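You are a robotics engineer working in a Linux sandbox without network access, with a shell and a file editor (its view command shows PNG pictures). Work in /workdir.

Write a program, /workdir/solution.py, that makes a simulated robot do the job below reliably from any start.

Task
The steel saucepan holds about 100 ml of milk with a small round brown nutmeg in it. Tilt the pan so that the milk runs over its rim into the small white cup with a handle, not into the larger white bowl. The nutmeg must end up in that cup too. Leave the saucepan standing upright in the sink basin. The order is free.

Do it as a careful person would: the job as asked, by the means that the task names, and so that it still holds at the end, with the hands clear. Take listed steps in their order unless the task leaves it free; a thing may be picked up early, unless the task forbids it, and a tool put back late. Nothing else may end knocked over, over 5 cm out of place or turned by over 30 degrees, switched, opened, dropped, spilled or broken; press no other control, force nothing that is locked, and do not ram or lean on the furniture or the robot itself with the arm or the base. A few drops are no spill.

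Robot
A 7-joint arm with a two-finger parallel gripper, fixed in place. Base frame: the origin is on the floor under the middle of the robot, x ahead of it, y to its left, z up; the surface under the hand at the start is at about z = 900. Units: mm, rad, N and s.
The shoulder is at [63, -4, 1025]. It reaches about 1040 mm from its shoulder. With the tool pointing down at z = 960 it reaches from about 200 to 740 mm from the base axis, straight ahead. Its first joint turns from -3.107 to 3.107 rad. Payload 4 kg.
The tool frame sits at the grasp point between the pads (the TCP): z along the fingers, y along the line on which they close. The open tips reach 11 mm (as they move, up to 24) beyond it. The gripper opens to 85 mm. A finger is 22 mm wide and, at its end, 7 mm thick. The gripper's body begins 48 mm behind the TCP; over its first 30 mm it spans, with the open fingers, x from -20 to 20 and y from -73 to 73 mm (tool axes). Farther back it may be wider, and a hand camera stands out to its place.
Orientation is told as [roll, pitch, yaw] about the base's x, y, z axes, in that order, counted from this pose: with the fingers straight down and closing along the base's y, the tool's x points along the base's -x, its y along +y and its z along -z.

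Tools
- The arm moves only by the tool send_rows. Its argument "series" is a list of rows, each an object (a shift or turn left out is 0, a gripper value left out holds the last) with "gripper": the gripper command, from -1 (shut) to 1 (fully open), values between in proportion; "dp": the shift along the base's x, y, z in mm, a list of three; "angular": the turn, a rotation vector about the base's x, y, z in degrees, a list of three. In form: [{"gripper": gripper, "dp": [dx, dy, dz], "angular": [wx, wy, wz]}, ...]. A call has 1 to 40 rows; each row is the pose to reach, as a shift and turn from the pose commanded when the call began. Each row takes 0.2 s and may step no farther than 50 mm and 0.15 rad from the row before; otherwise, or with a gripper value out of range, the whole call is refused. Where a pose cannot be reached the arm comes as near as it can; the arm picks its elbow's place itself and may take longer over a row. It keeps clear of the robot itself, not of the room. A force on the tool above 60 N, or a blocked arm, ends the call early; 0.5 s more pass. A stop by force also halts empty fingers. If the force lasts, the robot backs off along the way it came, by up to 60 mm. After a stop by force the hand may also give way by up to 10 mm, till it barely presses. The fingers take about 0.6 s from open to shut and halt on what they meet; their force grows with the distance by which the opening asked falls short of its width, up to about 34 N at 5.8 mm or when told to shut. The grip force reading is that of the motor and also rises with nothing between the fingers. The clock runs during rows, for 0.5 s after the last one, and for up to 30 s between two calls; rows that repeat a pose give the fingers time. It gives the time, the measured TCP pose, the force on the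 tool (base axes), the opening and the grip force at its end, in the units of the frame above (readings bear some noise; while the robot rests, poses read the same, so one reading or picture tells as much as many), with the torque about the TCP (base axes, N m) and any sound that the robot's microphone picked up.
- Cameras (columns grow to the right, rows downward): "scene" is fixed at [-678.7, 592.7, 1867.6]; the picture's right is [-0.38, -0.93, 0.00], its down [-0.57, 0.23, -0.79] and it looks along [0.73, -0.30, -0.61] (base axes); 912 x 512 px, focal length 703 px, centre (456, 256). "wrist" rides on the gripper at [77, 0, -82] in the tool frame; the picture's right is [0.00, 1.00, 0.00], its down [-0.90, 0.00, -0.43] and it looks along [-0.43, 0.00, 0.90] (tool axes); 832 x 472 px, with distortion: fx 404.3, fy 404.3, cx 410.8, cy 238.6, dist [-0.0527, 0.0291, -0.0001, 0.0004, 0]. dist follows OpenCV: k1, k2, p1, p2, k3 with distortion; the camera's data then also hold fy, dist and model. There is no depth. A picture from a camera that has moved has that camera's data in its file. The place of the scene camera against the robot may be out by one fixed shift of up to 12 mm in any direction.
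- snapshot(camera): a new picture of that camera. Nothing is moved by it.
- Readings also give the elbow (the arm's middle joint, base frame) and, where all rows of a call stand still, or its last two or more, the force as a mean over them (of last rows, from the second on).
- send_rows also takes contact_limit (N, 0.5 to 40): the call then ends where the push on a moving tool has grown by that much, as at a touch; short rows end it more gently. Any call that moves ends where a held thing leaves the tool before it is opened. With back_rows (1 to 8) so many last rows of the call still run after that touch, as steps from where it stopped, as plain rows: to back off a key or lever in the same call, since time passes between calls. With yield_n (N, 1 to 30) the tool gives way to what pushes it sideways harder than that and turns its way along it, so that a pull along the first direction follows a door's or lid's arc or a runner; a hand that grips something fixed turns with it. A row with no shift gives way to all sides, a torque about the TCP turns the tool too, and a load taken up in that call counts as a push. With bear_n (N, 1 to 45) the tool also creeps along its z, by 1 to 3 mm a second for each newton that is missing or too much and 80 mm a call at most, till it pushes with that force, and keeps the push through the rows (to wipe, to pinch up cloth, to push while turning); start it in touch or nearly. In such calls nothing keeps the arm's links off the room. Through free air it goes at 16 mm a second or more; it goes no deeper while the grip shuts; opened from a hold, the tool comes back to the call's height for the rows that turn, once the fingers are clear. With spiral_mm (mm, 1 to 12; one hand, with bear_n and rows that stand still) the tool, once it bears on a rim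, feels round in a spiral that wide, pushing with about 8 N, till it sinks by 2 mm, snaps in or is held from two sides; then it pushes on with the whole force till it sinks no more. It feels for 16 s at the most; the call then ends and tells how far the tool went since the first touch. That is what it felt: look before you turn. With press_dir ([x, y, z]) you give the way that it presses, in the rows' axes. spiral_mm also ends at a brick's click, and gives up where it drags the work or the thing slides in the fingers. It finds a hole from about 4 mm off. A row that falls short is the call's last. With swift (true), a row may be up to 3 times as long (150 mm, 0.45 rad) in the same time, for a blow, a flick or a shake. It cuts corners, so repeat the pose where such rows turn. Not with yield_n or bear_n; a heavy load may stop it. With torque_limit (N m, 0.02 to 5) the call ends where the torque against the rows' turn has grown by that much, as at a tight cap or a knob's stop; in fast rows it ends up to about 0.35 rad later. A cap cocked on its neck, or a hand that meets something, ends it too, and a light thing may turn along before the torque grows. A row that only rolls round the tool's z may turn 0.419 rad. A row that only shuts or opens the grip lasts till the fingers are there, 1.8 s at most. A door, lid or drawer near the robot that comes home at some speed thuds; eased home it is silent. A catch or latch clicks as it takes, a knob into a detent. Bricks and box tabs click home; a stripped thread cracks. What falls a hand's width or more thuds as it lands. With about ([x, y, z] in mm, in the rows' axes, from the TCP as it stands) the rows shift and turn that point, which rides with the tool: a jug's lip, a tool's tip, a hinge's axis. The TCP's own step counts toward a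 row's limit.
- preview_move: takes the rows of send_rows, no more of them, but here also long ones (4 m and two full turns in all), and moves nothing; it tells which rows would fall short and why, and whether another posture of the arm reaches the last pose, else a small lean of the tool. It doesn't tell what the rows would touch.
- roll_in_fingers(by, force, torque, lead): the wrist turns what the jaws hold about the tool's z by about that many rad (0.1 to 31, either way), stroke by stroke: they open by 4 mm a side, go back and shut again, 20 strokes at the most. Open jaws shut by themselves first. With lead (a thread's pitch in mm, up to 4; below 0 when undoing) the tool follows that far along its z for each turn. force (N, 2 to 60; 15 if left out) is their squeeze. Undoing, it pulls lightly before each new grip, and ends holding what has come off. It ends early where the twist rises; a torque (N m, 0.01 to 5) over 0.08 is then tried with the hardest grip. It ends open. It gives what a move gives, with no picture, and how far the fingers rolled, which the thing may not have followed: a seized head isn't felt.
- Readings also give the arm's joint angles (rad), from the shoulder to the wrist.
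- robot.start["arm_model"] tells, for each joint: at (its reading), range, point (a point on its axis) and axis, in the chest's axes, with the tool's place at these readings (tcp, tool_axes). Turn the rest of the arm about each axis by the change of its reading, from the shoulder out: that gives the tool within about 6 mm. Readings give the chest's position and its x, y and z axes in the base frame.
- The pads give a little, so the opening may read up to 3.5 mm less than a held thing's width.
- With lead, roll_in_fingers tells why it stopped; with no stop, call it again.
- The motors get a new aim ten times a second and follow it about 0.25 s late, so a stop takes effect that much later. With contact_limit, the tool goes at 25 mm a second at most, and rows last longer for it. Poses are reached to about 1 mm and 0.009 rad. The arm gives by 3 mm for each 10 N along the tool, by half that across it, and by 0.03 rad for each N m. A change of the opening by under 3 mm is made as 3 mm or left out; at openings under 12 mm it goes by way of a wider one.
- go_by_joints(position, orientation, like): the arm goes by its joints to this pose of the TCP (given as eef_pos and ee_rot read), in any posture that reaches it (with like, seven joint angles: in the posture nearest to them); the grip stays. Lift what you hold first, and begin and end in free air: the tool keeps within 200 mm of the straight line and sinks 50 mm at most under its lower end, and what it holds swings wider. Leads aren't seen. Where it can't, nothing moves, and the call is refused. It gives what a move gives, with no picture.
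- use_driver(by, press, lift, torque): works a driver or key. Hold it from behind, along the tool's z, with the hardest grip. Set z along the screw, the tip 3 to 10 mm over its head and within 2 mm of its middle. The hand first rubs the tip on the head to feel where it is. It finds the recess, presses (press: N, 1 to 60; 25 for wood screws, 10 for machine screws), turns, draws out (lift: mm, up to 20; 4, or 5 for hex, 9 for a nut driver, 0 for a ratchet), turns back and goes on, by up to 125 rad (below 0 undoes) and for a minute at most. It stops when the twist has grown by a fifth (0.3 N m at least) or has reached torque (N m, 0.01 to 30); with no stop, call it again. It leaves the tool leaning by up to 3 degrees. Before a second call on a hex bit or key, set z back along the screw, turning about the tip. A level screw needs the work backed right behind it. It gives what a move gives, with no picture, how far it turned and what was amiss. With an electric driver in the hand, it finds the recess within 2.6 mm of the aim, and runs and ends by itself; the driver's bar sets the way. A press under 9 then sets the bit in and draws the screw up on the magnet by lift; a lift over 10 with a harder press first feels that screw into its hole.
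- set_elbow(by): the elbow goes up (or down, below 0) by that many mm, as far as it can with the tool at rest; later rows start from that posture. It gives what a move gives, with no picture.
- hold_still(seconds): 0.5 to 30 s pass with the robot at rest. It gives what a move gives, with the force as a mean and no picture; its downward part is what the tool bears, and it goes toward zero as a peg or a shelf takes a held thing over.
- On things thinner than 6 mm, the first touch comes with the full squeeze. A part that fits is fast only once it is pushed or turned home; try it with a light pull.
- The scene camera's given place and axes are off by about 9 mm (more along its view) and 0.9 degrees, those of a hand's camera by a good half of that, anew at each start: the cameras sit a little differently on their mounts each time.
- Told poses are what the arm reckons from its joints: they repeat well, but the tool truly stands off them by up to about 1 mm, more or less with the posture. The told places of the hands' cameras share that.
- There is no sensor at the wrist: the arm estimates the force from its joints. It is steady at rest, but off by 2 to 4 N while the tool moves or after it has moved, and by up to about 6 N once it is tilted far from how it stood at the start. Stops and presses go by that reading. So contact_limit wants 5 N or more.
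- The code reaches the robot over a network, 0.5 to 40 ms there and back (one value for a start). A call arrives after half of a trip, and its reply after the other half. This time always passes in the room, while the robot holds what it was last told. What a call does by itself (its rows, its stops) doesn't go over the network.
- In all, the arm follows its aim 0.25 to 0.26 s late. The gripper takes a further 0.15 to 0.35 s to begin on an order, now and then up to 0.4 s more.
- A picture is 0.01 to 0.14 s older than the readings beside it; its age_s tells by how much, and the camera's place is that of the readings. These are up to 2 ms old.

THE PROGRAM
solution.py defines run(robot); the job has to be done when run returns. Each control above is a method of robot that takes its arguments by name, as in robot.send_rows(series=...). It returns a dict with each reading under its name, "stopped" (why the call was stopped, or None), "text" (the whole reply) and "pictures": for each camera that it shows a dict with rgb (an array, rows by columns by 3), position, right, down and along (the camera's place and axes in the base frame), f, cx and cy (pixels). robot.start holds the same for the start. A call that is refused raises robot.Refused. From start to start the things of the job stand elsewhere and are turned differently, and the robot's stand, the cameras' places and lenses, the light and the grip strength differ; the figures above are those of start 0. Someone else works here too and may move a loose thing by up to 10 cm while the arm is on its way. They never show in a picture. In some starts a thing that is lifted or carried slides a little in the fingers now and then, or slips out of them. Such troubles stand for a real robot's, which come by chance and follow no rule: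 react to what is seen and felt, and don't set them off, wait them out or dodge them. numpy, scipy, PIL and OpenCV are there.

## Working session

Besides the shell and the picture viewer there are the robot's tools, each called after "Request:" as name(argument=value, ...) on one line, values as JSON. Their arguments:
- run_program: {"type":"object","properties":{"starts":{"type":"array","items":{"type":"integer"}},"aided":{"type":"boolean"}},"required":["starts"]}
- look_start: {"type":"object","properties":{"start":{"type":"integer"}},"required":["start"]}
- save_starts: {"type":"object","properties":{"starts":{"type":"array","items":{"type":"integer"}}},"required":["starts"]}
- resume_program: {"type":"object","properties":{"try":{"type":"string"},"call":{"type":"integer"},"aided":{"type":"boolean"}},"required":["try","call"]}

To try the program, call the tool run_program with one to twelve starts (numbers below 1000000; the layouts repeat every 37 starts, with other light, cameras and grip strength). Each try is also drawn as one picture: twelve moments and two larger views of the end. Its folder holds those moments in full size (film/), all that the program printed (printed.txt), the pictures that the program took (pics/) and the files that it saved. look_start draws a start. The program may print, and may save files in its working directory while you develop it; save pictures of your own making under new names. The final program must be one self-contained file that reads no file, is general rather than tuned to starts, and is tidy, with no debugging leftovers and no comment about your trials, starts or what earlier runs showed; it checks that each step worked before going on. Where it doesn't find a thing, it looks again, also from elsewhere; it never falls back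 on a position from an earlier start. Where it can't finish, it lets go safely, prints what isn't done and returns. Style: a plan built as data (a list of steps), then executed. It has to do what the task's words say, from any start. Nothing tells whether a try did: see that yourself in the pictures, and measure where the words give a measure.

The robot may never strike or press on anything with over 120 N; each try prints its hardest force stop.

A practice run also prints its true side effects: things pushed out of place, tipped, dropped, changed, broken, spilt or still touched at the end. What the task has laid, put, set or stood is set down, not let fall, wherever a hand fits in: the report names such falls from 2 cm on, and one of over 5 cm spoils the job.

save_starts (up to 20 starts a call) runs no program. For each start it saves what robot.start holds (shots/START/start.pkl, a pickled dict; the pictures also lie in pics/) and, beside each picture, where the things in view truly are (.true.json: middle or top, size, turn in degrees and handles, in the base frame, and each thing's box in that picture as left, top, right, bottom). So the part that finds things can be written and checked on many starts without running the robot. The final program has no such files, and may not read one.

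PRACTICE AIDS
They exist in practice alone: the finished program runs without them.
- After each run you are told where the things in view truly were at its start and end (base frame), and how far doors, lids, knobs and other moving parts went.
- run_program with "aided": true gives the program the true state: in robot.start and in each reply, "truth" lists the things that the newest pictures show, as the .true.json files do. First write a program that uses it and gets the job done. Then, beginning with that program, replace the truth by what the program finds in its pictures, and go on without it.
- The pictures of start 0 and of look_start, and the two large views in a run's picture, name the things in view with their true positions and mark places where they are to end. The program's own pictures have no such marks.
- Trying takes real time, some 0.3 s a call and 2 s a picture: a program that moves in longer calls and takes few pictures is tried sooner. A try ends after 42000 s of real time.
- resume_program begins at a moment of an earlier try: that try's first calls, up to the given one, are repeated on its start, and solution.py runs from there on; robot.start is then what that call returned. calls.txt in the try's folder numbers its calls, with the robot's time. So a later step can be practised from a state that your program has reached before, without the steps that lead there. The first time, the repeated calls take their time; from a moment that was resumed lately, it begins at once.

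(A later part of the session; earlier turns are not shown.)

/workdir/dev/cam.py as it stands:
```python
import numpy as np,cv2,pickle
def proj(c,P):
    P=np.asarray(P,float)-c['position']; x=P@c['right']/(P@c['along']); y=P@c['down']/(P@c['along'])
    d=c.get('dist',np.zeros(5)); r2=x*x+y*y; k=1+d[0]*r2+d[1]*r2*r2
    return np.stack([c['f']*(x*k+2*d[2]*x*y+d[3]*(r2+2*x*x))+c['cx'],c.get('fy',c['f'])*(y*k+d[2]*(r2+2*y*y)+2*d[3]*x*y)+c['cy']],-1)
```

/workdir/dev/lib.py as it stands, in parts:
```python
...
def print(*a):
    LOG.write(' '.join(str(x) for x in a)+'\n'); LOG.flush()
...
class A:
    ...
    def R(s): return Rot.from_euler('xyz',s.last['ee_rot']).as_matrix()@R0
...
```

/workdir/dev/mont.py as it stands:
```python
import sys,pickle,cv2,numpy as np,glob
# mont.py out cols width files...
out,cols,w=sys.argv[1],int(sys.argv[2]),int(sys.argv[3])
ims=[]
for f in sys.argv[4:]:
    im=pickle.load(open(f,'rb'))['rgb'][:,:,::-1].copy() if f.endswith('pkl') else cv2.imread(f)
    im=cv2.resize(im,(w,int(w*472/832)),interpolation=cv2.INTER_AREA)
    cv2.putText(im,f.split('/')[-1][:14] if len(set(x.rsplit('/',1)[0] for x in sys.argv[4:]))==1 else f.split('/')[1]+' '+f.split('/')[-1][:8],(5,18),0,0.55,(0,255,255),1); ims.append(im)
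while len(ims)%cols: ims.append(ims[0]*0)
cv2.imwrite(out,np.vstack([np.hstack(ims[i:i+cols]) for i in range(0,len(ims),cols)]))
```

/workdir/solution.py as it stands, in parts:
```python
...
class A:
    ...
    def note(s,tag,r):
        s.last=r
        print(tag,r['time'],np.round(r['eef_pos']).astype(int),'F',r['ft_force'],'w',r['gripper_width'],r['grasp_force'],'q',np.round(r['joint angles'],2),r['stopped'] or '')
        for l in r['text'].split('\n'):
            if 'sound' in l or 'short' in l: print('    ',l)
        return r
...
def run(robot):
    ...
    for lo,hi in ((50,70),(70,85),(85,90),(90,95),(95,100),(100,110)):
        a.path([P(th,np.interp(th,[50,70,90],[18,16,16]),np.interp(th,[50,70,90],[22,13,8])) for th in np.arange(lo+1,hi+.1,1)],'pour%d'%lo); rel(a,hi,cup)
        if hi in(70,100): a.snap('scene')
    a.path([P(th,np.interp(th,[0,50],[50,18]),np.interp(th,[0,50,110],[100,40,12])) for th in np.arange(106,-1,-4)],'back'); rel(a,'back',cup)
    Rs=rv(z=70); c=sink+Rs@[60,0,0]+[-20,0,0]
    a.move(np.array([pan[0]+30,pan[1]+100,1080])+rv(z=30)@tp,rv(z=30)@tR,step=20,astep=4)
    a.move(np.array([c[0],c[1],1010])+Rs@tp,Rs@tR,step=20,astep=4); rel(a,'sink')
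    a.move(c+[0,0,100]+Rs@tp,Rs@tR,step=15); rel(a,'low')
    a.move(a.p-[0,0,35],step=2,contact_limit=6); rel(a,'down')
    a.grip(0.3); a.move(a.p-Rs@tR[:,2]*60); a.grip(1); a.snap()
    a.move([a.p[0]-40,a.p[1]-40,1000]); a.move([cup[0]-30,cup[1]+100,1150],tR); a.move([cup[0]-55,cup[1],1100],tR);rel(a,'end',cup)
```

View /workdir/dev/m.png

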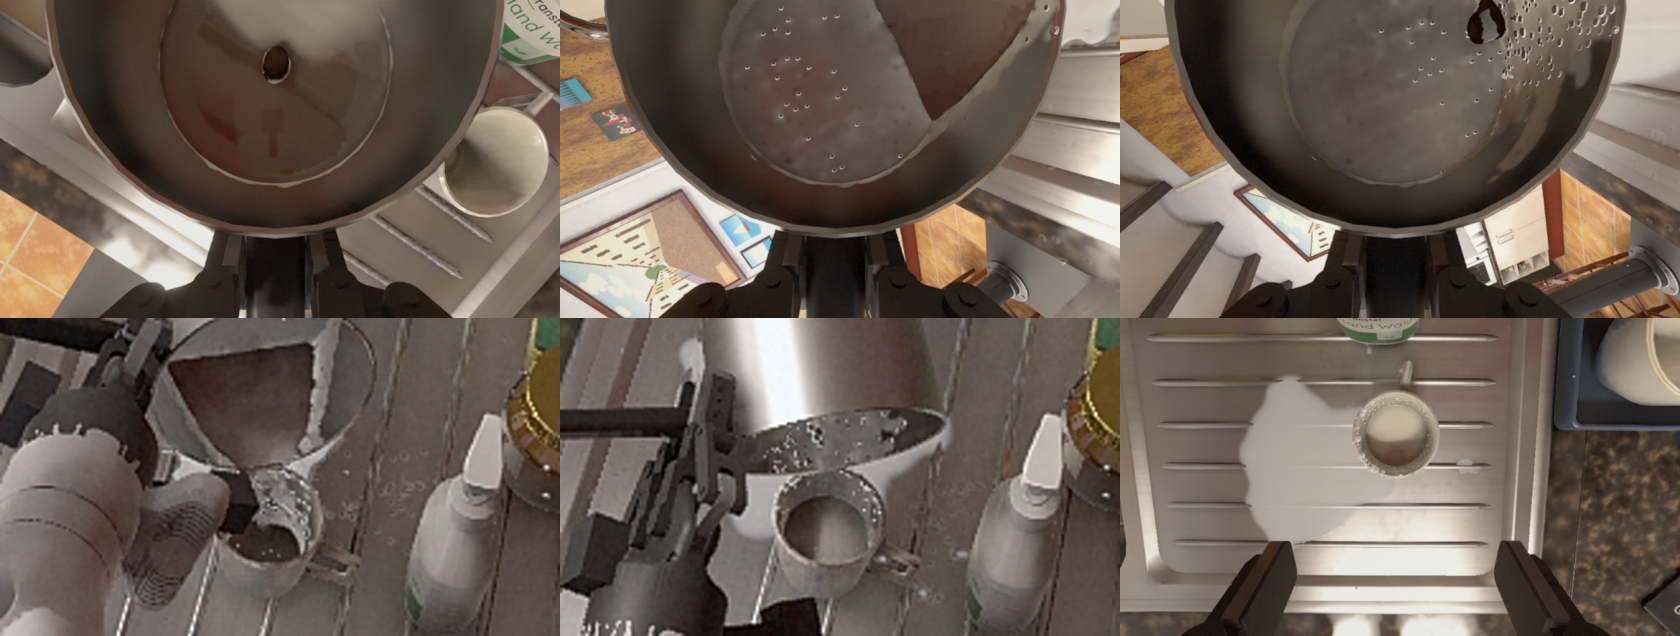

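```bash
cd /workdir; cat > dev/geo.py <<'E'
import json,sys,numpy as np
from scipy.spatial.transform import Rotation as Rot
def rv(x=0,y=0,z=0): return Rot.from_rotvec(np.radians([x,y,z])).as_matrix()
def tool_in_pan(lean):
    f=np.radians(lean)
    return np.array([[np.cos(f),0,np.sin(f)],[0,-1,0],[np.sin(f),0,-np.cos(f)]]).T
def layouts():
    out=[]
    for s in range(37):
        T={}
        for c in('scene','wrist'):
            for t in json.load(open(f'/workdir/shots/{s}/pics/000_{c}.true.json'))['things']: T.setdefault(t['name'],t)
        t=T['cup']; y=np.radians(t['yaw'])
        out.append((np.array(T['saucepan']['centre'])+[70,0,40],np.array([t['centre'][0]-15.5*np.cos(y),t['centre'][1]-15.5*np.sin(y),971])))
    return out
S=np.array([60,0,1025.])
def seg(P,a,b):
    t=np.clip((P-a)@(b-a)/((b-a)@(b-a)),0,1); return np.linalg.norm(P-a-t[:,None]*(b-a),axis=1)
def cyl(P,x,y,r,top):
    d=np.hypot(P[:,0]-x,P[:,1]-y)-r; h=P[:,2]-top
    return np.where((d>0)&(h>0),np.hypot(d,h),np.maximum(d,h))
def box(P,x0,x1,y0,y1,top):
    d=np.stack([np.maximum(x0-P[:,0],P[:,0]-x1),np.maximum(y0-P[:,1],P[:,1]-y1),P[:,2]-top],1)
    return np.linalg.norm(np.maximum(d,0),axis=1)+np.minimum(d.max(1),0)
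ang=np.radians(np.arange(0,360,20)); ring=np.stack([70*np.cos(ang),70*np.sin(ang),0*ang],1)
PAN=np.vstack([ring,ring-[0,0,40],ring-[0,0,80]]); HANDLE=np.array([[-205,0,-12.],[-160,0,-12]])
def margins(pan,cup,az,lam,lean,generic):
    tp=np.array([-86,0,-19.]); tR=tool_in_pan(lean); m=dict(reach=1e9,q6=1e9,self=1e9,room=1e9)
    px,py=pan[0]-70,pan[1]
    for th,back,up in((35,20,45),(55,10,25),(75,10,14),(95,14,8),(118,16,8)):
        u=np.array([np.cos(np.radians(az)),np.sin(np.radians(az)),0]); k=np.cross([0,0,1],u)
        Rp=Rot.from_rotvec(k*np.radians(th)).as_matrix()@rv(z=az-lam)
        c=cup-u*back+[0,0,up]-Rp@(70*np.array([np.cos(np.radians(lam)),np.sin(np.radians(lam)),0]))
        p=c+Rp@tp; R=Rp@tR; W=p-310*R[:,2]; d=np.linalg.norm(W-S); e=(W-S)/d
        m['reach']=min(m['reach'],d-245,730-d)
        al=(d*d+421**2-314**2)/(2*d); rr=np.sqrt(max(421**2-al**2,0)); upv=np.array([0,0,1.])-e*e[2]; upv/=np.linalg.norm(upv); sd=np.cross(e,upv)
        Es=[S+e*al+rr*(np.cos(s)*upv+np.sin(s)*sd) for s in np.radians([-50,-25,0,25,50])]
        m['q6']=min(m['q6'],max(117-np.degrees(np.arccos(np.clip((W-E)@R[:,2]/314,-1,1))) for E in Es))
        H=c+HANDLE@Rp.T; B=c+PAN@Rp.T
        for P,r in((H,12),(B,0)):
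            m['self']=min(m['self'],(seg(P,S-[0,0,300],S)-r-50).min(),(np.linalg.norm(P-S,axis=1)-r-68).min(),min((seg(P,S,E)-r-48).min() for E in Es[1:4]))
        hand=np.array([p+R@v for v in([0,0,-90],[0,0,-160],[0,0,-230],[0,0,-310],[65,25,-105],[65,-25,-105])]); hr=np.array([50,48,48,55,30,30])
        P=np.vstack([hand,B]); r=np.r_[hr,np.zeros(len(B))]
        if generic:
            xf=max(pan[0]+100,cup[0]+55)
            o=[box(P,xf,2000,-2000,2000,1072),box(P,px+110,2000,-2000,py-330,1030),P[:,2]-905]
        else:
            o=[box(P,px+215,px+265,py-189,py-111,1000),box(P,px+225,px+255,py-165,py-110,1070),cyl(P,px+300,py-40,45,991),cyl(P,px+200,py-401,56,995),box(P,px+150,px+400,py-700,py-465,1024),box(P,px+125,px+400,py-700,py-325,935),P[:,2]-905]
        m['room']=min(m['room'],(np.min(o,0)-r).min())
    return m
if __name__=='__main__':
  L=layouts()
  for lean in(10,18):
    for s in(0,26,36,31,2,27,20,1,19,29,6,3,4,21):
        pan,cup=L[s]; txt=''
        for lam in(-90,-75,-60,-45,-30):
            res=[]
            for az in range(-140,-20,5):
                m=margins(pan,cup,az,lam,lean,True); res.append((min(m['reach'],m['self'],m['room']*1.5,m['q6']*4),az,m))
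            v,az,m=max(res,key=lambda r:r[0]); txt+=' | %d: %d az%d'%(lam,v,az)
        print(lean,s,cup[:2].round(),txt)
E
python3 dev/geo.py
```

```text
10 0 [294.  30.]  | -90: -80 az-110 | -75: -32 az-100 | -60: 12 az-95 | -45: 23 az-100 | -30: 29 az-105
10 26 [294. -39.]  | -90: -80 az-130 | -75: -32 az-100 | -60: 12 az-110 | -45: 29 az-115 | -30: 31 az-120
10 36 [302.  57.]  | -90: -80 az-100 | -75: -32 az-85 | -60: 12 az-90 | -45: 22 az-95 | -30: 29 az-100
10 31 [291.  22.]  | -90: -80 az-115 | -75: -32 az-100 | -60: 12 az-95 | -45: 28 az-100 | -30: 31 az-105
10 2 [329.  27.]  | -90: -80 az-115 | -75: -32 az-100 | -60: 12 az-100 | -45: 27 az-100 | -30: 29 az-105
10 27 [ 357. -126.]  | -90: -80 az-135 | -75: -32 az-115 | -60: -12 az-115 | -45: -18 az-115 | -30: -21 az-115
10 20 [ 353. -113.]  | -90: -80 az-135 | -75: -32 az-135 | -60: 12 az-125 | -45: 34 az-130 | -30: 24 az-135
10 1 [329. -24.]  | -90: -80 az-120 | -75: -32 az-100 | -60: 12 az-110 | -45: 24 az-110 | -30: 27 az-115
10 19 [450. -59.]  | -90: -80 az-100 | -75: -41 az-95 | -60: -40 az-95 | -45: -36 az-90 | -30: -38 az-95
10 29 [456. -54.]  | -90: -80 az-100 | -75: -32 az-85 | -60: -20 az-90 | -45: -24 az-90 | -30: -38 az-95
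10 6 [532.  51.]  | -90: -80 az-100 | -75: -32 az-85 | -60: -20 az-90 | -45: -22 az-90 | -30: -22 az-90
10 3 [521. -37.]  | -90: -80 az-100 | -75: -32 az-85 | -60: -20 az-90 | -45: -22 az-90 | -30: -22 az-90
10 4 [ 461. -126.]  | -90: -80 az-110 | -75: -32 az-85 | -60: -26 az-90 | -45: -30 az-95 | -30: -31 az-95
10 21 [476.  44.]  | -90: -80 az-100 | -75: -32 az-85 | -60: -20 az-90 | -45: -22 az-90 | -30: -22 az-90
18 0 [294.  30.]  | -90: -73 az-100 | -75: -10 az-90 | -60: 7 az-95 | -45: 17 az-100 | -30: 23 az-105
18 26 [294. -39.]  | -90: -73 az-120 | -75: -10 az-110 | -60: 13 az-110 | -45: 20 az-115 | -30: 19 az-125
18 36 [302.  57.]  | -90: -73 az-100 | -75: -10 az-85 | -60: 7 az-85 | -45: 16 az-95 | -30: 26 az-100
18 31 [291.  22.]  | -90: -73 az-100 | -75: -10 az-95 | -60: 13 az-95 | -45: 20 az-100 | -30: 19 az-110
18 2 [329.  27.]  | -90: -73 az-100 | -75: -10 az-95 | -60: 17 az-95 | -45: 22 az-100 | -30: 21 az-105
18 27 [ 357. -126.]  | -90: -73 az-135 | -75: -10 az-110 | -60: 0 az-70 | -45: -4 az-70 | -30: -11 az-115
18 20 [ 353. -113.]  | -90: -73 az-135 | -75: -10 az-115 | -60: 18 az-125 | -45: 30 az-130 | -30: 24 az-135
18 1 [329. -24.]  | -90: -73 az-115 | -75: -10 az-100 | -60: 14 az-105 | -45: 20 az-110 | -30: 18 az-115
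18 19 [450. -59.]  | -90: -73 az-100 | -75: -33 az-90 | -60: -33 az-85 | -45: -23 az-90 | -30: -30 az-90
18 29 [456. -54.]  | -90: -73 az-100 | -75: -22 az-90 | -60: -20 az-90 | -45: -22 az-90 | -30: -22 az-90
18 6 [532.  51.]  | -90: -73 az-100 | -75: -22 az-90 | -60: -20 az-90 | -45: -22 az-90 | -30: -22 az-90
18 3 [521. -37.]  | -90: -73 az-100 | -75: -22 az-90 | -60: -20 az-90 | -45: -22 az-90 | -30: -22 az-90
18 4 [ 461. -126.]  | -90: -73 az-100 | -75: -15 az-90 | -60: -14 az-90 | -45: -15 az-90 | -30: -16 az-90
18 21 [476.  44.]  | -90: -73 az-100 | -75: -22 az-90 | -60: -20 az-90 | -45: -22 az-90 | -30: -22 az-90
```

```bash
cd /workdir; cat > dev/geo2.py <<'E'
from geo import *
L=layouts()
for lean in(18,):
    for s in(27,19,29,6,3,4,21,8,34,9,16):
        pan,cup=L[s]; print(s,(cup-pan+[70,0,0])[:2].round())
        for lam in(-60,-45,-30):
            txt=''
            for az in range(-100,-35,10):
                m=margins(pan,cup,az,lam,lean,False); txt+=' | %d: %d %d %d'%(az,min(m['reach'],m['self']),m['room'],m['q6'])
            print('  ',lam,txt)
E
cd dev; python3 geo2.py
```

```text
27 [  57. -256.]
   -60  | -100: -41 31 28 | -90: -30 31 19 | -80: -8 31 10 | -70: 0 31 2 | -60: 0 22 -6 | -50: -4 -36 -14 | -40: -25 -87 -22
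   -45  | -100: -37 45 24 | -90: -30 45 16 | -80: -15 45 7 | -70: -4 45 0 | -60: -10 -11 -9 | -50: -15 -54 -17 | -40: -23 -54 -25
   -30  | -100: -25 45 21 | -90: -27 45 12 | -80: -23 45 4 | -70: -14 13 -3 | -60: -10 -28 -12 | -50: -28 -28 -20 | -40: -32 -28 -27
19 [ 150. -239.]
   -60  | -100: 14 -16 42 | -90: -4 -4 32 | -80: -13 14 22 | -70: -11 -11 12 | -60: -3 -70 2 | -50: -2 -87 -7 | -40: -18 -87 -17
   -45  | -100: 11 -14 39 | -90: -3 -5 29 | -80: -13 12 19 | -70: -18 -44 9 | -60: -18 -54 0 | -50: -16 -54 -10 | -40: -30 -54 -21
   -30  | -100: 17 -18 35 | -90: 4 -4 25 | -80: -9 -14 15 | -70: -24 -28 5 | -60: -34 -28 -4 | -50: -28 -28 -15 | -40: -29 -28 -25
29 [ 156. -184.]
   -60  | -100: 17 -11 42 | -90: -1 0 33 | -80: -11 2 23 | -70: -11 -16 13 | -60: -4 -76 3 | -50: -2 -87 -6 | -40: -19 -87 -17
   -45  | -100: 14 -12 39 | -90: -1 0 30 | -80: -11 1 20 | -70: -18 -49 9 | -60: -19 -54 0 | -50: -16 -54 -10 | -40: -29 -54 -20
   -30  | -100: 20 -11 36 | -90: 6 0 26 | -80: -7 -18 15 | -70: -23 -28 5 | -60: -34 -28 -4 | -50: -27 -28 -14 | -40: -27 -28 -25
6 [ 132. -129.]
   -60  | -100: 70 20 54 | -90: 50 24 46 | -80: 31 21 36 | -70: 14 7 25 | -60: -1 -51 14 | -50: -18 -52 2 | -40: -31 -34 -9
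   -45  | -100: 63 20 53 | -90: 46 23 44 | -80: 29 22 33 | -70: 10 -25 22 | -60: -11 -54 10 | -50: -27 -47 -1 | -40: -6 -24 -13
   -30  | -100: 67 19 50 | -90: 51 23 40 | -80: 32 1 29 | -70: 14 -28 17 | -60: 5 -28 5 | -50: 15 -21 -6 | -40: -6 2 -20
3 [ 121. -167.]
   -60  | -100: 45 22 45 | -90: 26 31 36 | -80: 10 31 25 | -70: -3 18 14 | -60: -16 -40 2 | -50: -25 -87 -8 | -40: -30 -72 -20
   -45  | -100: 41 21 43 | -90: 24 32 32 | -80: 7 33 21 | -70: -12 -14 10 | -60: -31 -54 -1 | -50: -15 -54 -13 | -40: -24 -54 -26
   -30  | -100: 46 20 39 | -90: 28 33 28 | -80: 9 11 17 | -70: -2 -28 5 | -60: 4 -28 -6 | -50: -11 -28 -19 | -40: -24 -25 -34
4 [ 111. -256.]
   -60  | -100: 6 13 33 | -90: -4 31 23 | -80: -9 31 12 | -70: -8 18 2 | -60: -8 -30 -8 | -50: -30 -87 -19 | -40: -27 -87 -29
   -45  | -100: 6 13 30 | -90: -6 34 19 | -80: -17 29 9 | -70: -25 -4 -1 | -60: -24 -54 -12 | -50: -32 -54 -23 | -40: -15 -54 -34
   -30  | -100: 13 14 26 | -90: -3 34 15 | -80: -22 20 4 | -70: -26 -26 -5 | -60: -18 -28 -16 | -50: -25 -28 -28 | -40: -27 -28 -39
21 [ 126. -136.]
   -60  | -100: 59 24 55 | -90: 32 30 46 | -80: 11 27 36 | -70: -2 13 26 | -60: -8 -46 16 | -50: -8 -59 6 | -40: -5 -41 -4
   -45  | -100: 47 23 52 | -90: 27 29 43 | -80: 11 28 33 | -70: -2 -19 23 | -60: -13 -54 13 | -50: -22 -53 2 | -40: -26 -30 -8
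   -30  | -100: 47 23 49 | -90: 33 29 39 | -80: 18 6 29 | -70: 2 -28 19 | -60: -15 -28 8 | -50: -29 -24 -1 | -40: -16 -3 -12
8 [ 138. -231.]
   -60  | -100: 48 -10 44 | -90: 29 7 34 | -80: 12 20 23 | -70: -5 1 11 | -60: -24 -58 0 | -50: -29 -87 -12 | -40: -10 -87 -25
   -45  | -100: 45 -12 41 | -90: 27 7 30 | -80: 7 21 19 | -70: -16 -32 7 | -60: -21 -54 -4 | -50: -14 -54 -17 | -40: -34 -54 -33
   -30  | -100: 49 -9 37 | -90: 29 7 26 | -80: 13 -4 14 | -70: 10 -28 2 | -60: 14 -28 -10 | -50: -6 -28 -25 | -40: -25 -28 -40
34 [ 107. -237.]
   -60  | -100: 22 17 48 | -90: -8 31 39 | -80: -28 31 29 | -70: -27 23 20 | -60: -11 -26 11 | -50: 1 -85 2 | -40: 0 -87 -6
   -45  | -100: 11 17 44 | -90: -11 38 35 | -80: -25 33 26 | -70: -26 0 17 | -60: -17 -54 8 | -50: -5 -54 0 | -40: -9 -54 -9
   -30  | -100: 10 18 40 | -90: -4 38 32 | -80: -15 24 23 | -70: -22 -24 14 | -60: -24 -28 5 | -50: -21 -28 -3 | -40: -16 -28 -12
9 [ 127. -175.]
   -60  | -100: 33 16 50 | -90: 3 27 41 | -80: -17 29 31 | -70: -22 12 22 | -60: -13 -46 12 | -50: 1 -87 3 | -40: 0 -80 -5
   -45  | -100: 21 14 47 | -90: 0 25 38 | -80: -15 29 28 | -70: -21 -20 19 | -60: -19 -54 9 | -50: -11 -54 0 | -40: -8 -54 -9
   -30  | -100: 21 14 43 | -90: 6 25 34 | -80: -5 5 24 | -70: -16 -28 15 | -60: -24 -28 6 | -50: -27 -28 -3 | -40: -22 -28 -12
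16 [ 131. -245.]
   -60  | -100: 4 -3 40 | -90: -14 15 31 | -80: -19 21 21 | -70: -11 8 11 | -60: 0 -50 2 | -50: -1 -87 -7 | -40: -12 -87 -16
   -45  | -100: 1 -4 37 | -90: -12 14 27 | -80: -19 21 18 | -70: -18 -24 8 | -60: -13 -54 -1 | -50: -11 -54 -10 | -40: -32 -54 -20
   -30  | -100: 9 -6 33 | -90: -3 14 24 | -80: -14 2 14 | -70: -25 -28 4 | -60: -30 -28 -4 | -50: -25 -28 -14 | -40: -32 -28 -23
```

```bash
cd /workdir; cat > dev/geo3.py <<'E'
from geo import *
L=layouts()
lams=(-90,-60,-45,-30,-15,0,15,30,45,60,90)
print('      ',''.join('%12d'%l for l in lams))
for generic in (False,True):
  for s in(0,26,20,27,16,4,19,29,8,3,6,5):
    pan,cup=L[s]; txt=''
    for lam in lams:
        res=[]
        for az in range(-180,180,10):
            m=margins(pan,cup,az,lam,20,generic); res.append((min(m['reach'],m['self'],m['room'],m['q6']*3),az,m))
        v,az,m=max(res,key=lambda r:r[0]); txt+='%6d@%-5d'%(v,az)
    print('%2d'%s,(cup-pan+[70,0,0])[:2].round(),txt)
  print()
E
cd dev; time python3 geo3.py
```

```text
                -90         -60         -45         -30         -15           0          15          30          45          60          90
 0 [  -6. -200.]    -47@150      37@130      45@120      45@120      45@140      31@-120     41@-120     45@-130     45@-130     37@-140    -47@-150 
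26 [  -6. -269.]    -47@150      37@110      44@100      45@100      37@110      29@120      44@-140     45@-150     45@-150     37@-160    -47@-150 
20 [   3. -243.]    -47@150      37@90       45@80       45@70       45@70       45@-150     45@-150     45@-150     45@-170     37@-170    -47@-150 
27 [  57. -256.]    -47@150      19@130      20@130      25@80       39@80       40@80       44@-110     42@-110     29@-120     24@-120    -47@-150 
16 [ 131. -245.]    -47@150       0@130       6@110      10@110      14@-90      12@110      12@110      10@110       0@100       2@100     -47@-150 
 4 [ 111. -256.]    -47@150      15@120      14@120      14@-100     15@-90      15@-90      13@-100     12@60        9@70        9@70      -47@-150 
19 [ 150. -239.]    -47@150      11@160       0@120      11@110      12@110      14@110      12@110      11@110       6@100       4@100     -47@-150 
29 [ 156. -184.]    -47@150       0@-90       3@100       3@100       3@110       4@70       11@70        7@70        5@80        4@80      -47@-150 
 8 [ 138. -231.]    -47@150      18@-80      14@-80      21@110      19@110      19@110      19@110      21@110      19@110      19@110     -47@-150 
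 3 [ 121. -167.]    -47@150      31@-90      31@-90      33@100      34@-90      33@100      33@100      33@100      33@100      33@100     -47@-150 
 6 [ 132. -129.]    -47@150      24@-90      23@-90      23@-90      23@-90      23@90       23@90       22@90       21@90       23@90      -47@-150 
 5 [  35. -128.]    -47@150      37@110      45@110      45@100      45@100      45@-120     45@-120     45@-130     45@-130     37@-130    -47@-150 

 0 [  -6. -200.]    -47@150      10@110      24@100      26@100      21@100      31@-120     41@-120     45@-120     45@-120     34@-120    -47@-150 
26 [  -6. -269.]    -47@150      11@-110     24@100      25@100      26@90       22@-130     32@-120     45@-120     45@-120     33@-120    -47@-150 
20 [   3. -243.]    -47@150      18@-120     22@-130     22@-130     37@90       38@90       44@-110     45@-110     38@-120     27@-120    -47@-150 
27 [  57. -256.]    -47@-130      3@-70       0@-70     -11@-110      2@-110     13@-100      7@-100      1@-110     -2@80        0@70      -47@-140 
16 [ 131. -245.]    -47@-100    -13@-90     -14@-90     -15@-90     -14@-90     -13@-90     -35@-100    -35@100     -33@90      -26@60      -47@50   
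 4 [ 111. -256.]    -47@-100     -9@-90     -10@-90     -10@-90     -10@-90     -13@-90     -31@-100    -27@70      -27@70      -17@60      -47@50   
19 [ 150. -239.]    -47@-100    -21@-90     -14@-90     -18@-90     -20@-80     -13@-90     -35@-100    -31@90      -28@90      -32@80      -47@50   
29 [ 156. -184.]    -47@-100    -13@-90     -14@-90     -15@-90     -14@-90     -13@-90     -14@90      -15@90      -14@90      -13@90      -47@50   
 8 [ 138. -231.]    -47@-100    -15@-90     -14@-90     -15@-90     -15@-90     -13@-90     -29@90      -25@90      -28@90      -31@60      -47@50   
 3 [ 121. -167.]    -47@-100    -13@-90     -14@-90     -15@-90     -14@-90     -13@-90     -14@90      -15@90      -14@90      -13@90      -47@50   
 6 [ 132. -129.]    -47@-100    -13@-90     -14@-90     -15@-90     -14@-90     -13@-90     -14@90      -15@90      -14@90      -13@90      -47@50   
 5 [  35. -128.]    -47@150      21@-90      31@-100     38@100      38@100      43@-100     42@-100     23@-110     15@110      24@110     -47@-150 

real	0m18.592s
user	0m18.712s
sys	0m0.052s
```

```bash
cd /workdir
cat > dev/rim.py <<'E'
import numpy as np, cv2, pickle
from scipy.optimize import minimize
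from scipy.ndimage import map_coordinates
from scipy.spatial.transform import Rotation as Rot
from cam import proj
from geo import tool_in_pan, rv
def grads(rgb,s):
    im=np.sqrt(rgb.astype(np.float32)+8); im=cv2.GaussianBlur(im,(0,0),s)
    gx=cv2.Sobel(im,cv2.CV_32F,1,0,scale=1/8); gy=cv2.Sobel(im,cv2.CV_32F,0,1,scale=1/8)
    return np.dstack([(gx*gx).sum(2),(gx*gy).sum(2),(gy*gy).sum(2)])
def strength(T,uv,g0):
    # uv (...,n,2) along a curve
    t=np.gradient(uv,axis=-2); t/=np.linalg.norm(t,axis=-1,keepdims=True)+1e-9
    m=uv.reshape(-1,uv.shape[-2],2).astype(np.float32)
    S=cv2.remap(T,m,None,cv2.INTER_LINEAR).reshape(uv.shape[:-1]+(3,))
    nx,ny=-t[...,1],t[...,0]
    ac=S[...,0]*nx*nx+2*S[...,1]*nx*ny+S[...,2]*ny*ny
    al=S[...,0]+S[...,2]-ac
    g=np.maximum(np.sqrt(np.maximum(ac,0))-np.sqrt(np.maximum(al,0)),0)
    ok=(uv[...,0]>1)&(uv[...,0]<T.shape[1]-2)&(uv[...,1]>1)&(uv[...,1]<T.shape[0]-2)
    return g/(g+g0),ok
def toolcam(c):
    R,p=c['R'],c['p']; d=dict(c); d['position']=R.T@(c['position']-p)
    for k in('right','down','along'): d[k]=R.T@c[k]
    return d
if __name__=='__main__':
    import sys
    out=[]
    for f in sys.argv[1:]:
        c=pickle.load(open(f,'rb')); T=grads(c['rgb'],1.0)
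        t=[t for t in c['truth'] if t['name']=='saucepan'][0]; ctr=np.array(t['centre'])+[70,0,40]
        a=np.radians(np.linspace(80,280,160)); ring=np.stack([np.cos(a),np.sin(a),0*a],1)
        def sc(d,r,T=T):
            s,ok=strength(T,proj(c,ctr+d+ring*r),0.25); return (s*ok).sum(-1)/np.maximum(ok.sum(-1),100)
        G=np.stack(np.meshgrid(*[np.arange(-8,8.1,.7)]*3),-1).reshape(-1,1,3)
        v=sc(G,69.8)+sc(G,67.8); d=G[v.argmax(),0]
        r=minimize(lambda x:-sc(x[:3],69.8)-sc(x[:3],69.8-x[3]),np.r_[d,2],method='Nelder-Mead',options=dict(initial_simplex=np.r_[d,2]+np.vstack([np.zeros(4),np.eye(4)*.4])))
        print(f,toolcam(c)['position'].round(1),r.x.round(2),r.fun,[round(float(sc(r.x[:3],q)),2) for q in np.arange(66,72,.5)])
        im=((c['rgb'][:,:,::-1]/255.)**.7*255).astype(np.uint8).copy()
        for q in(69.8,69.8-r.x[3]):
            for u in proj(c,ctr+r.x[:3]+ring*q)[::3]: cv2.circle(im,tuple(np.round(u).astype(int)),1,(0,255,0),-1)
        out.append(im[:330])
    cv2.imwrite('m.png',np.vstack(out[:2]))
E
cd dev; python3 rim.py ../runs/006_start?/snap04_wrist.pkl ../runs/007_start?/snap01_wrist.pkl ../runs/005_start0/snap04_wrist.pkl
```

```text
../runs/006_start0/snap04_wrist.pkl [ 75.6   0.3 -81.7] [ 1.75  1.68 -2.37  2.06] -1.4019009921155736 [0.03, 0.04, 0.15, 0.61, 0.59, 0.12, 0.24, 0.66, 0.71, 0.59, 0.59, 0.22]
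../runs/006_start1/snap04_wrist.pkl [ 75.9   0.7 -81.9] [-0.68 -2.56  1.12  2.14] -1.3235342803590124 [0.03, 0.04, 0.17, 0.53, 0.45, 0.1, 0.28, 0.69, 0.73, 0.59, 0.58, 0.24]
../runs/006_start2/snap04_wrist.pkl [ 77.7   0.8 -81.4] [-1.22 -0.53 -4.88  2.1 ] -1.3006257348449233 [0.02, 0.02, 0.19, 0.5, 0.46, 0.15, 0.36, 0.72, 0.75, 0.61, 0.63, 0.34]
../runs/006_start3/snap04_wrist.pkl [ 77.6  -1.2 -81.4] [-1.33  1.79  3.95  2.18] -1.3508650951012617 [0.02, 0.02, 0.18, 0.59, 0.39, 0.04, 0.14, 0.64, 0.7, 0.59, 0.46, 0.1]
../runs/007_start0/snap01_wrist.pkl [ 75.8   0.8 -81.5] [ 1.41  0.73 -2.35  2.05] -1.440851625123984 [0.03, 0.03, 0.16, 0.63, 0.63, 0.17, 0.25, 0.67, 0.72, 0.6, 0.6, 0.24]
../runs/007_start3/snap01_wrist.pkl [ 77.4  -1.  -81.4] [-1.29  1.72  3.83  2.17] -1.3606568157400578 [0.02, 0.02, 0.18, 0.6, 0.42, 0.05, 0.16, 0.65, 0.71, 0.6, 0.47, 0.11]
../runs/005_start0/snap04_wrist.pkl [ 75.4   0.6 -81.6] [ 1.69  1.09 -2.35  1.95] -1.5392742592925233 [0.04, 0.04, 0.11, 0.64, 0.73, 0.3, 0.27, 0.72, 0.76, 0.58, 0.66, 0.3]
```

View /workdir/dev/m.png

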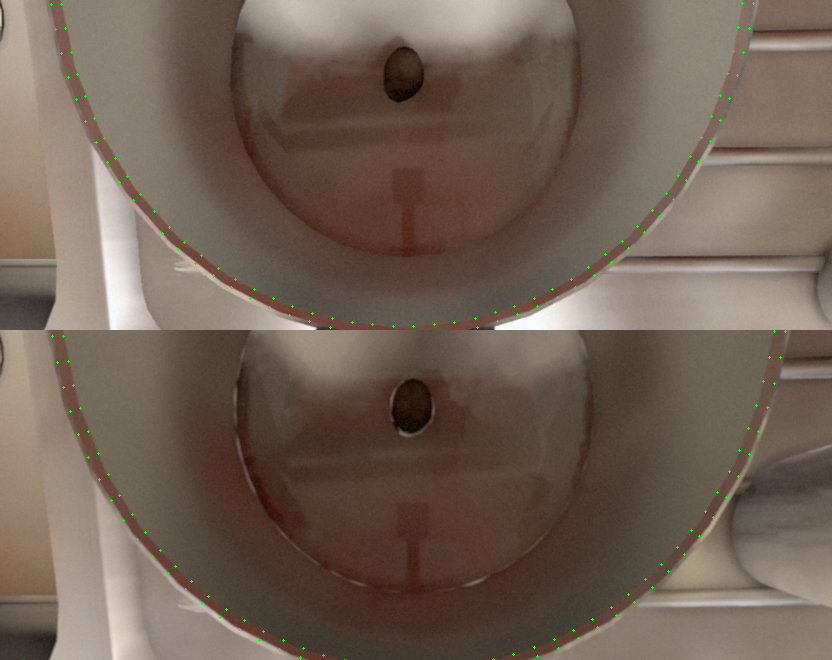

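```bash
cd /workdir; cat > dev/core.py <<'E'
import cv2
import numpy as np
from scipy.optimize import minimize
from scipy.spatial import cKDTree
from scipy.spatial.transform import Rotation

TOP = 900.0
PAN_R, PAN_H = 70.0, 80.0
PAN_EDGES = (67.0, 69.1, 70.0)
HANDLE_END, HANDLE_DROP = 210.0, 12.0
CUP_R, CUP_H, CUP_EAR = 34.0, 71.0, 66.0
SINK_DEPTH = 168.0
LEAN = 20.0
SHOULDER = np.array([60.0, 0.0, 1025.0])
UPPER_ARM, FOREARM, HAND = 421.0, 314.0, 310.0
X, Y, Z = np.eye(3)
TOOL_DOWN = np.diag([-1.0, 1.0, -1.0])


def turn(axis, degrees):
    return Rotation.from_rotvec(np.radians(degrees) * np.asarray(axis)).as_matrix()

def pose(position=(0, 0, 0), rotation=np.eye(3)):
    out = np.eye(4)
    out[:3, :3], out[:3, 3] = rotation, position
    return out

def apply(frame, points):
    return np.asarray(points) @ frame[:3, :3].T + frame[:3, 3]

def shifted(frame, by):
    return pose(by) @ frame

def heading(degrees):
    a = np.radians(degrees)
    return np.stack([np.cos(a), np.sin(a), 0 * a], -1)

def gap(a, b):
    return (np.linalg.norm(b[:3, 3] - a[:3, 3]),
            np.degrees(Rotation.from_matrix(b[:3, :3] @ a[:3, :3].T).magnitude()))

def blend(a, b, share):
    spin = Rotation.from_matrix(b[:3, :3] @ a[:3, :3].T).as_rotvec()
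    return pose(a[:3, 3] + share * (b[:3, 3] - a[:3, 3]), Rotation.from_rotvec(share * spin).as_matrix() @ a[:3, :3])

def timed(waypoints, speed, spin):
    """Poses 0.2 s apart along the waypoints, easing in and out; speed in mm/s, spin in deg/s."""
    legs = [max(d / speed, a / spin, 1e-6) for d, a in map(gap, waypoints, waypoints[1:])]
    marks = np.r_[0, np.cumsum(legs)]
    count = int(np.ceil(marks[-1] / 0.2)) + 2
    pace = np.minimum(np.minimum(np.arange(1, count + 1), np.arange(count, 0, -1)), 3)
    places = np.interp(np.cumsum(pace) / pace.sum() * marks[-1], marks, np.arange(len(marks)))
    starts = np.minimum(places.astype(int), len(legs) - 1)
    return [blend(waypoints[i], waypoints[i + 1], s - i) for i, s in zip(starts, places)]

def facing_back(lean):
    return turn(Y, -lean) @ turn(Z, 180) @ TOOL_DOWN

GRIP = pose((-86.5, 0, -19), facing_back(LEAN))

class Trouble(Exception):
    pass
class Slipped(Trouble):
    pass

class View:
    def __init__(self, picture, tool, offset):
        self.rgb = picture['rgb']
        self.tool = tool
        self.axes = np.array([picture['right'], picture['down'], picture['along']], float)
        self.place = np.asarray(picture['position'], float) + tool[:3, :3] @ offset
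        self.focal = np.array([picture['f'], picture.get('fy', picture['f'])])
        self.centre = np.array([picture['cx'], picture['cy']])
        self.dist = np.asarray(picture.get('dist', np.zeros(5)), float)

    def project(self, points):
        local = (np.asarray(points) - self.place) @ self.axes.T
        flat = local[..., :2] / np.maximum(local[..., 2:], 1.0)
        r2 = np.minimum((flat ** 2).sum(-1, keepdims=True), 4.0)
        return flat * (1 + self.dist[0] * r2 + self.dist[1] * r2 ** 2) * self.focal + self.centre

    def inside(self, pixels):
        rows, columns = self.rgb.shape[:2]
        return ((pixels > 2) & (pixels < (columns - 3, rows - 3))).all(-1)

def edge_tensor(rgb, blur):
    smooth = cv2.GaussianBlur(np.sqrt(rgb.astype(np.float32) + 8), (0, 0), blur)
    gx, gy = (cv2.Sobel(smooth, cv2.CV_32F, *d, scale=blur / 8) for d in ((1, 0), (0, 1)))
    return np.dstack([(gx * gx).sum(2), (gx * gy).sum(2), (gy * gy).sum(2)])

def edge_support(tensor, pixels):
    tangent = np.gradient(pixels, axis=-2)
    tx, ty = np.moveaxis(tangent / (np.linalg.norm(tangent, axis=-1, keepdims=True) + 1e-9), -1, 0)
    samples = cv2.remap(tensor, pixels.reshape(-1, *pixels.shape[-2:]).astype(np.float32), None, cv2.INTER_LINEAR)
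    xx, xy, yy = np.moveaxis(samples.reshape(*pixels.shape[:-1], 3), -1, 0)
    along = np.maximum(xx * tx * tx + 2 * xy * tx * ty + yy * ty * ty, 0)
    contrast = np.maximum(np.sqrt(np.maximum(xx + yy - along, 0)) - np.sqrt(along), 0)
    return contrast / (contrast + 0.25)

def polish(score, start, step):
    simplex = start + np.vstack([np.zeros(len(start)), np.eye(len(start)) * step])
    best = minimize(lambda v: -score(v), start, method='Nelder-Mead', options=dict(initial_simplex=simplex, xatol=0.05, fatol=1e-3))
    return best.x, -best.fun

def grid(*axes):
    return np.stack(np.meshgrid(*axes, indexing='ij'), -1).reshape(-1, len(axes))

def slides(values):
    """Pan frames for rows of (forward, sideways, up, pitch, roll, yaw) about the middle of the pads."""
    values = np.atleast_2d(values)
    pads = np.array([GRIP[0, 3], 0, -HANDLE_DROP])
    spin = Rotation.from_rotvec(values[:, [4, 3, 5]], degrees=True).as_matrix()
    return spin, pads - spin @ pads + values[:, :3]

def fit_held_rim(view, trials, free, spread):
    nominal = view.tool @ np.linalg.inv(GRIP)
    arc = heading(np.linspace(70, 290, 111))
    def support(values, tensor, radii, every=1):
        spin, middle = slides(values)
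        total = 0
        for radius in radii:
            pixels = view.project(apply(nominal, (arc[::every] * radius) @ spin.transpose(0, 2, 1) + middle[:, None]))
            seen = view.inside(pixels)
            total = total + (edge_support(tensor, pixels) * seen).sum(-1) / np.maximum(seen.sum(-1), 70 / every)
        return total / len(radii)
    coarse, fine = edge_tensor(view.rgb, 2.0), edge_tensor(view.rgb, 1.0)
    def full(v):
        out = np.zeros(6); out[free] = v
        return out
    prior = lambda v: 0.002 * ((v / spread) ** 2).sum(-1)
    trial_values = np.zeros((len(trials), 6)); trial_values[:, free] = trials
    rough = support(trial_values, coarse, (67.0, 69.5), 2) - prior(trials)
    results = []
    for _ in range(4):
        start = trials[rough.argmax()]
        rough[np.abs(trials - start).max(1) < 3] = -1
        results.append(polish(lambda v: support(full(v), fine, PAN_EDGES)[0] - prior(v), start, 0.6))
    best, score = max(results, key=lambda r: r[1])
    return full(best), score

def held_pose(view):
    trials = grid(np.arange(-6, 14.1, 1), [0], np.arange(-16, 8.1, 1.5), np.arange(-12, 32.1, 2), [0], [0])[:, [0, 2, 3, 4, 5]]
    values, score = fit_held_rim(view, trials, [0, 2, 3, 4, 5], np.array([5, 4, 12, 0.7, 1.0]))
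    spin, middle = slides(values)
    return np.linalg.inv(pose(middle[0], spin[0])) @ GRIP, values, score

def camera_offset(view):
    span = np.arange(-9, 9.1, 0.9)
    values, score = fit_held_rim(view, grid(span, span, span), [0, 1, 2], np.full(3, 5.0))
    return -GRIP[:3, :3].T @ values[:3], score

class Arm:
    def __init__(self, robot):
        self.robot, self.state, self.opening, self.offset = robot, robot.start, 1.0, np.zeros(3)
    @property
    def tool(self):
        return pose(self.state['eef_pos'], Rotation.from_euler('xyz', self.state['ee_rot']).as_matrix() @ TOOL_DOWN)
    def rows(self, poses, base):
        return [{'gripper': self.opening, 'dp': (p[:3, 3] - base[:3, 3]).tolist(),
                 'angular': Rotation.from_matrix(p[:3, :3] @ base[:3, :3].T).as_rotvec(degrees=True).tolist()} for p in poses]
    def follow(self, waypoints, speed=150, spin=30, **options):
        poses = timed([self.tool, *waypoints], speed, spin)
        while poses:
            self.state = self.robot.send_rows(series=self.rows(poses[:40], self.tool), **options)
            self.note()
            if self.state['stopped']:
                if 'left the tool' in self.state['stopped']:
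                    raise Slipped('the pan slipped out of the fingers')
                if 'contact_limit' in options:
                    return True
                raise Trouble(self.state['stopped'])
            distance, angle = gap(self.tool, poses[:40][-1])
            if distance > 6 or angle > 3:
                raise Trouble('a pose was out of reach')
            poses = poses[40:]
        return False
    def grip(self, width):
        self.opening = float(np.clip(width / 42.5 - 1, -1, 1))
        self.state = self.robot.send_rows(series=[{'gripper': self.opening}] * 2)
        self.note()
    def note(self): pass
    def look(self):
        self.shot = self.robot.snapshot(camera='wrist')
        return View(self.shot['pictures']['wrist'], self.tool, self.offset)

def eye_at(place, roll=0.0, pitch=0.0):
    rotation = turn(X, roll) @ facing_back(25.5 + pitch)
    return pose(np.asarray(place) - rotation @ (77, 0, -82), rotation)

def lip_place(tilt):
    back = np.interp(tilt, (0, 30, 45, 55, 85, 95), (78, 62, 38, BACK, BACK, 14))
    up = np.interp(tilt, (0, 45, 55, 60, 65, 70, 80, 90), (34, 34, 38, 32, 25, 19, 11, 8))
    return back, up
BACK = 4

def pouring(cup, way, lip, tilt):
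    back, up = lip_place(tilt)
    rotation = turn(np.cross(Z, heading(way)), tilt) @ turn(Z, way - lip)
    return pose(cup - back * heading(way) + up * Z - rotation @ heading(lip) * PAN_R, rotation)

PAN_SHELL = np.vstack([heading(np.arange(0, 360, 15)) * PAN_R - Z * d for d in (0, 27, 53, 80)])
HANDLE_LINE = np.array([(-x, 0, -HANDLE_DROP) for x in (120, 160, HANDLE_END - 5)])
HAND_BALLS = np.array([(0, 0, -80), (0, 0, -125), (0, 0, -170), (0, 0, -215), (0, 0, -260), (0, 0, -HAND), (62, 25, -108), (62, -25, -108)])
HAND_RADII = np.array([52, 48, 48, 48, 48, 55, 32, 32])

def to_segment(points, a, b):
    share = np.clip((points - a) @ (b - a) / ((b - a) @ (b - a)), 0, 1)
    return np.linalg.norm(points - a - share[:, None] * (b - a), axis=1)

def margins(pan, grip, clutter):
    tool = pan @ grip
    wrist = apply(tool, (0, 0, -HAND))
    span = np.linalg.norm(wrist - SHOULDER)
    line = (wrist - SHOULDER) / span
    along = (span ** 2 + UPPER_ARM ** 2 - FOREARM ** 2) / (2 * span)
    up = Z - line * line[2]
    up /= np.linalg.norm(up)
    swivels = heading(np.array([0, -20, 20, -40, 40, -60, 60]))
    elbows = SHOULDER + line * along + np.sqrt(max(UPPER_ARM ** 2 - along ** 2, 0)) * (swivels[:, :1] * up + swivels[:, 1:2] * np.cross(line, up))
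    bend = np.degrees(np.arccos(np.clip((wrist - elbows) @ tool[:3, 2] / FOREARM, -1, 1)))
    body = apply(pan, np.vstack([PAN_SHELL, HANDLE_LINE]))
    radii = np.r_[np.zeros(len(PAN_SHELL)), np.full(len(HANDLE_LINE), 12)]
    own = [to_segment(body, SHOULDER - 300 * Z, SHOULDER) - 50, np.linalg.norm(body - SHOULDER, axis=1) - 68]
    for elbow in elbows[:3]:
        own += [to_segment(body, SHOULDER, elbow) - 48, to_segment(body, elbow, wrist) - 45]
    hand = apply(tool, HAND_BALLS)
    room = clutter.query(np.vstack([body, hand]), distance_upper_bound=150)[0] - np.r_[radii, HAND_RADII]
    return np.array([min(span - 245, 730 - span), 3 * (117 - bend.min()), (np.min(own, 0) - radii).min(), room.min(),
            (hand[:, 2] - HAND_RADII - TOP).min()])
E
cat > dev/e5.py <<'E'
import pickle
LOG=open('log.txt','w')
def log(*a):
    LOG.write(' '.join(str(x) for x in a)+'\n'); LOG.flush()
T={}
class DArm(Arm):
    n=0
    def note(s):
        r=s.state; log('  st',r['time'],r['eef_pos'],r['ee_rot'],'F',r['ft_force'],'w',r['gripper_width'],'q',r['joint angles'],'el',r['elbow'],r['stopped'] or '')
    def look(s,tag=''):
        v=Arm.look(s); tr=s.shot.get('truth') or []
        pickle.dump(dict(s.shot['pictures']['wrist'],p=s.tool[:3,3],R=s.tool[:3,:3],truth=tr,tag=tag,offset=s.offset,width=s.state['gripper_width']),open(f'snap{s.n:02d}_{tag}.pkl','wb')); s.n+=1
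        for t in tr:
            o=T.get(t['name'])
            if o and 'centre' in t and t['name'] not in('nutmeg','glass') and not (t['name']=='saucepan' and s.state['gripper_width']<30) and np.linalg.norm(np.subtract(o['centre'],t['centre']))>4: log('MOVED',tag,s.state['time'],t['name'],o['centre'],o.get('yaw'),t['centre'],t.get('yaw'))
            T[t['name']]=t
        s.now={t['name']:t for t in tr}
        return v
def tcup():
    t=T['cup']; return np.array(t['centre'])*[1,1,0]+[0,0,971]-15.5*heading(t['yaw'])
def tpan():
    t=T['saucepan']; R=turn(Z,t['yaw']+180); return pose(np.array(t['centre'])+R@[70,0,40],R)
def true_clutter(px,py):
    pts=[]
    def ell(x,y,a,b,z0,z1):
        for z in np.arange(z0,z1+.1,5): pts.append(heading(np.arange(0,360,10.))*[a,b,0]+[x,y,z])
    ell(px+240,py-150,25,39,900,1000); ell(px+240,py-150,16,24,1000,1020); ell(px+240,py-140,13,25,1020,1070); ell(px+300,py-40,45,45,900,990); ell(px+200,py-401,55,55,950,995)
    pts.append(grid(np.arange(px+150,px+400,10),np.arange(py-700,py-465,10),[950,975,1000,1024])); pts.append(grid(np.arange(px+125,px+400,10),np.arange(py-700,py-325,10),[935]))
    return cKDTree(np.vstack(pts))
def run(robot):
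    try: go(robot)
    except Trouble as e: log('TROUBLE',e)
def go(robot):
    a=DArm(robot)
    for t in robot.start['truth']: T[t['name']]=t
    px,py=T['saucepan']['centre'][:2]; sink=np.array([px+140,py+360,732.])
    e=eye_at((400,100,1330))
    a.state=robot.go_by_joints(position=e[:3,3].tolist(),orientation=Rotation.from_matrix(e[:3,:3]@TOOL_DOWN).as_euler('xyz').tolist(),like=[-0.2,0,0,1.6,0,1.3,0]); a.note()
    a.look('survey')
    a.follow([eye_at((px+120,py+170,1330),roll=15)]); a.look('sink')
    c=np.array([px+180,tcup()[1]-80,1330])
    for d in((0,50,0),(50,0,0),(0,-50,0),(-50,0,0),(0,0,0)):
        a.follow([eye_at(c+d)],speed=200); a.look('scan')
    a.follow([eye_at(tcup()+[0,0,240])]); a.look('cup')
    for attempt in range(3):
        try:
            a.grip(85)
            a.follow([eye_at(tpan()[:3,3]+[-60,0,260])]); a.look('pan')
            a.opening=0.1
            a.follow([tpan()@shifted(GRIP,(-14,0,70))]); a.look('pre')
            pan=tpan()
            a.follow([pan@shifted(GRIP,(-14,0,70)),pan@shifted(GRIP,(-14,0,0))],speed=80)
            a.grip(27); a.follow([pan@shifted(GRIP,(3,0,0))],speed=15); a.grip(0)
            a.offset=np.zeros(3); a.offset,sc=camera_offset(a.look('shut')); log('CAL',a.offset.round(1),round(sc,2),'true TCP in pan',apply(np.linalg.inv(tpan()),a.tool[:3,3]).round(1))
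            home=a.tool@np.linalg.inv(GRIP); G=GRIP
            def check(tag):
                G,val,sc=held_pose(a.look(tag)); t=a.now.get('saucepan'); n=a.now.get('nutmeg')
                P=a.tool@np.linalg.inv(G)
                log('HELD',tag,a.state['time'],val.round(1),round(sc,2),'err',None if not t else ((apply(P,(-70,0,-40))-t['centre']).round(1),round(np.degrees(np.arccos(min(1,P[2,2])))-t['tilt'],1)),'nut',None if not n else (n['centre']-tcup()).round(0))
                return G
            a.follow([shifted(home,(0,0,55))@G],speed=30); G=check('up')
            cup=tcup(); clut=true_clutter(px,py); cand=[]
            for way in range(-130,-65,5):
                for lip in range(-60,16,15):
                    m=np.min([margins(pouring(cup,way,lip,t),G,clut) for t in(0,30,45,55,65,80,100,118)],0)
                    cand.append((min(m.min(),30)-0.03*abs(way-lip),way,lip,m))
            _,way,lip,m=max(cand,key=lambda c:c[0]); log('PLAN',way,lip,m.round())
            if attempt==0:
                a.follow([pose(cup+[70,130,64])@G],speed=80,spin=25) if cup[0]-px<70 else a.follow([pose(cup+[0,148,64],turn(Z,25))@G],speed=80,spin=25)
                G=check('lookcup'); cup=tcup()
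            here=a.tool@np.linalg.inv(G); yaw0=np.degrees(np.arctan2(here[1,0],here[0,0]))
            mid=home[:3,3]+[0,0,30]
            a.follow([pose(mid,turn(Z,y))@G for y in np.linspace(yaw0,way-lip,8)]+[pouring(cup,way,lip,0)@G],speed=80,spin=25); G=check('start')
            def tilt(t0,t1,spin): a.follow([pouring(cup,way,lip,t)@G for t in np.linspace(t0,t1,int(abs(t1-t0)/2.5)+1)],speed=70,spin=spin)
            tilt(0,45,15); G=check('t45')
            tilt(45,55,8); G=check('t55')
            tilt(55,92,5.5); G=check('t92')
            for t0,t1 in((92,102),(102,107),(107,112),(112,118)):
                tilt(t0,t1,5); G=check('t%d'%t1)
            tilt(118,0,22); G=check('back')
            a.follow([pose(mid,turn(Z,y))@G for y in np.linspace(way-lip,0,8)],speed=80,spin=25); G=check('mid')
            Rs=turn(Z,70); c=sink+Rs@[62,0,0]+[-20,0,0]
            a.follow([pose([mid[0],mid[1]+100,1015],turn(Z,30))@G,pose([c[0],c[1],1015],Rs)@G],speed=100,spin=25); G=check('oversink')
            a.follow([pose(c+[0,0,100],Rs)@G],speed=80); G=check('low')
            a.follow([pose(c+[0,0,70],Rs)@G],speed=10,contact_limit=6); check('down')
            a.grip(55); a.follow([a.tool@pose((0,0,-50))],speed=60); a.grip(85); a.follow([eye_at((c[0]-10,c[1]-30,1010))@pose()] if False else [shifted(a.tool,(0,0,100))]); a.look('placed')
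            a.follow([shifted(a.tool,(-50,-50,90)),eye_at(cup+[0,100,260]),eye_at(cup+[0,0,240])]); a.look('end')
            return
        except Slipped:
            log('SLIP',a.state['time'],a.tool[:3,3].round()); a.grip(85); a.follow([shifted(a.tool,(0,0,100))]); a.look('slipped')
E
cat dev/core.py dev/e5.py > solution.py; cat > dev/show.sh <<'E'
#!/bin/bash
# show.sh N pattern
for d in $(ls -d /workdir/runs/* | tail -$1); do echo == $(basename $d); grep -h -E "$2" $d/log.txt | cut -c1-170; done
E
chmod +x dev/show.sh
```

```text
(no output)
```

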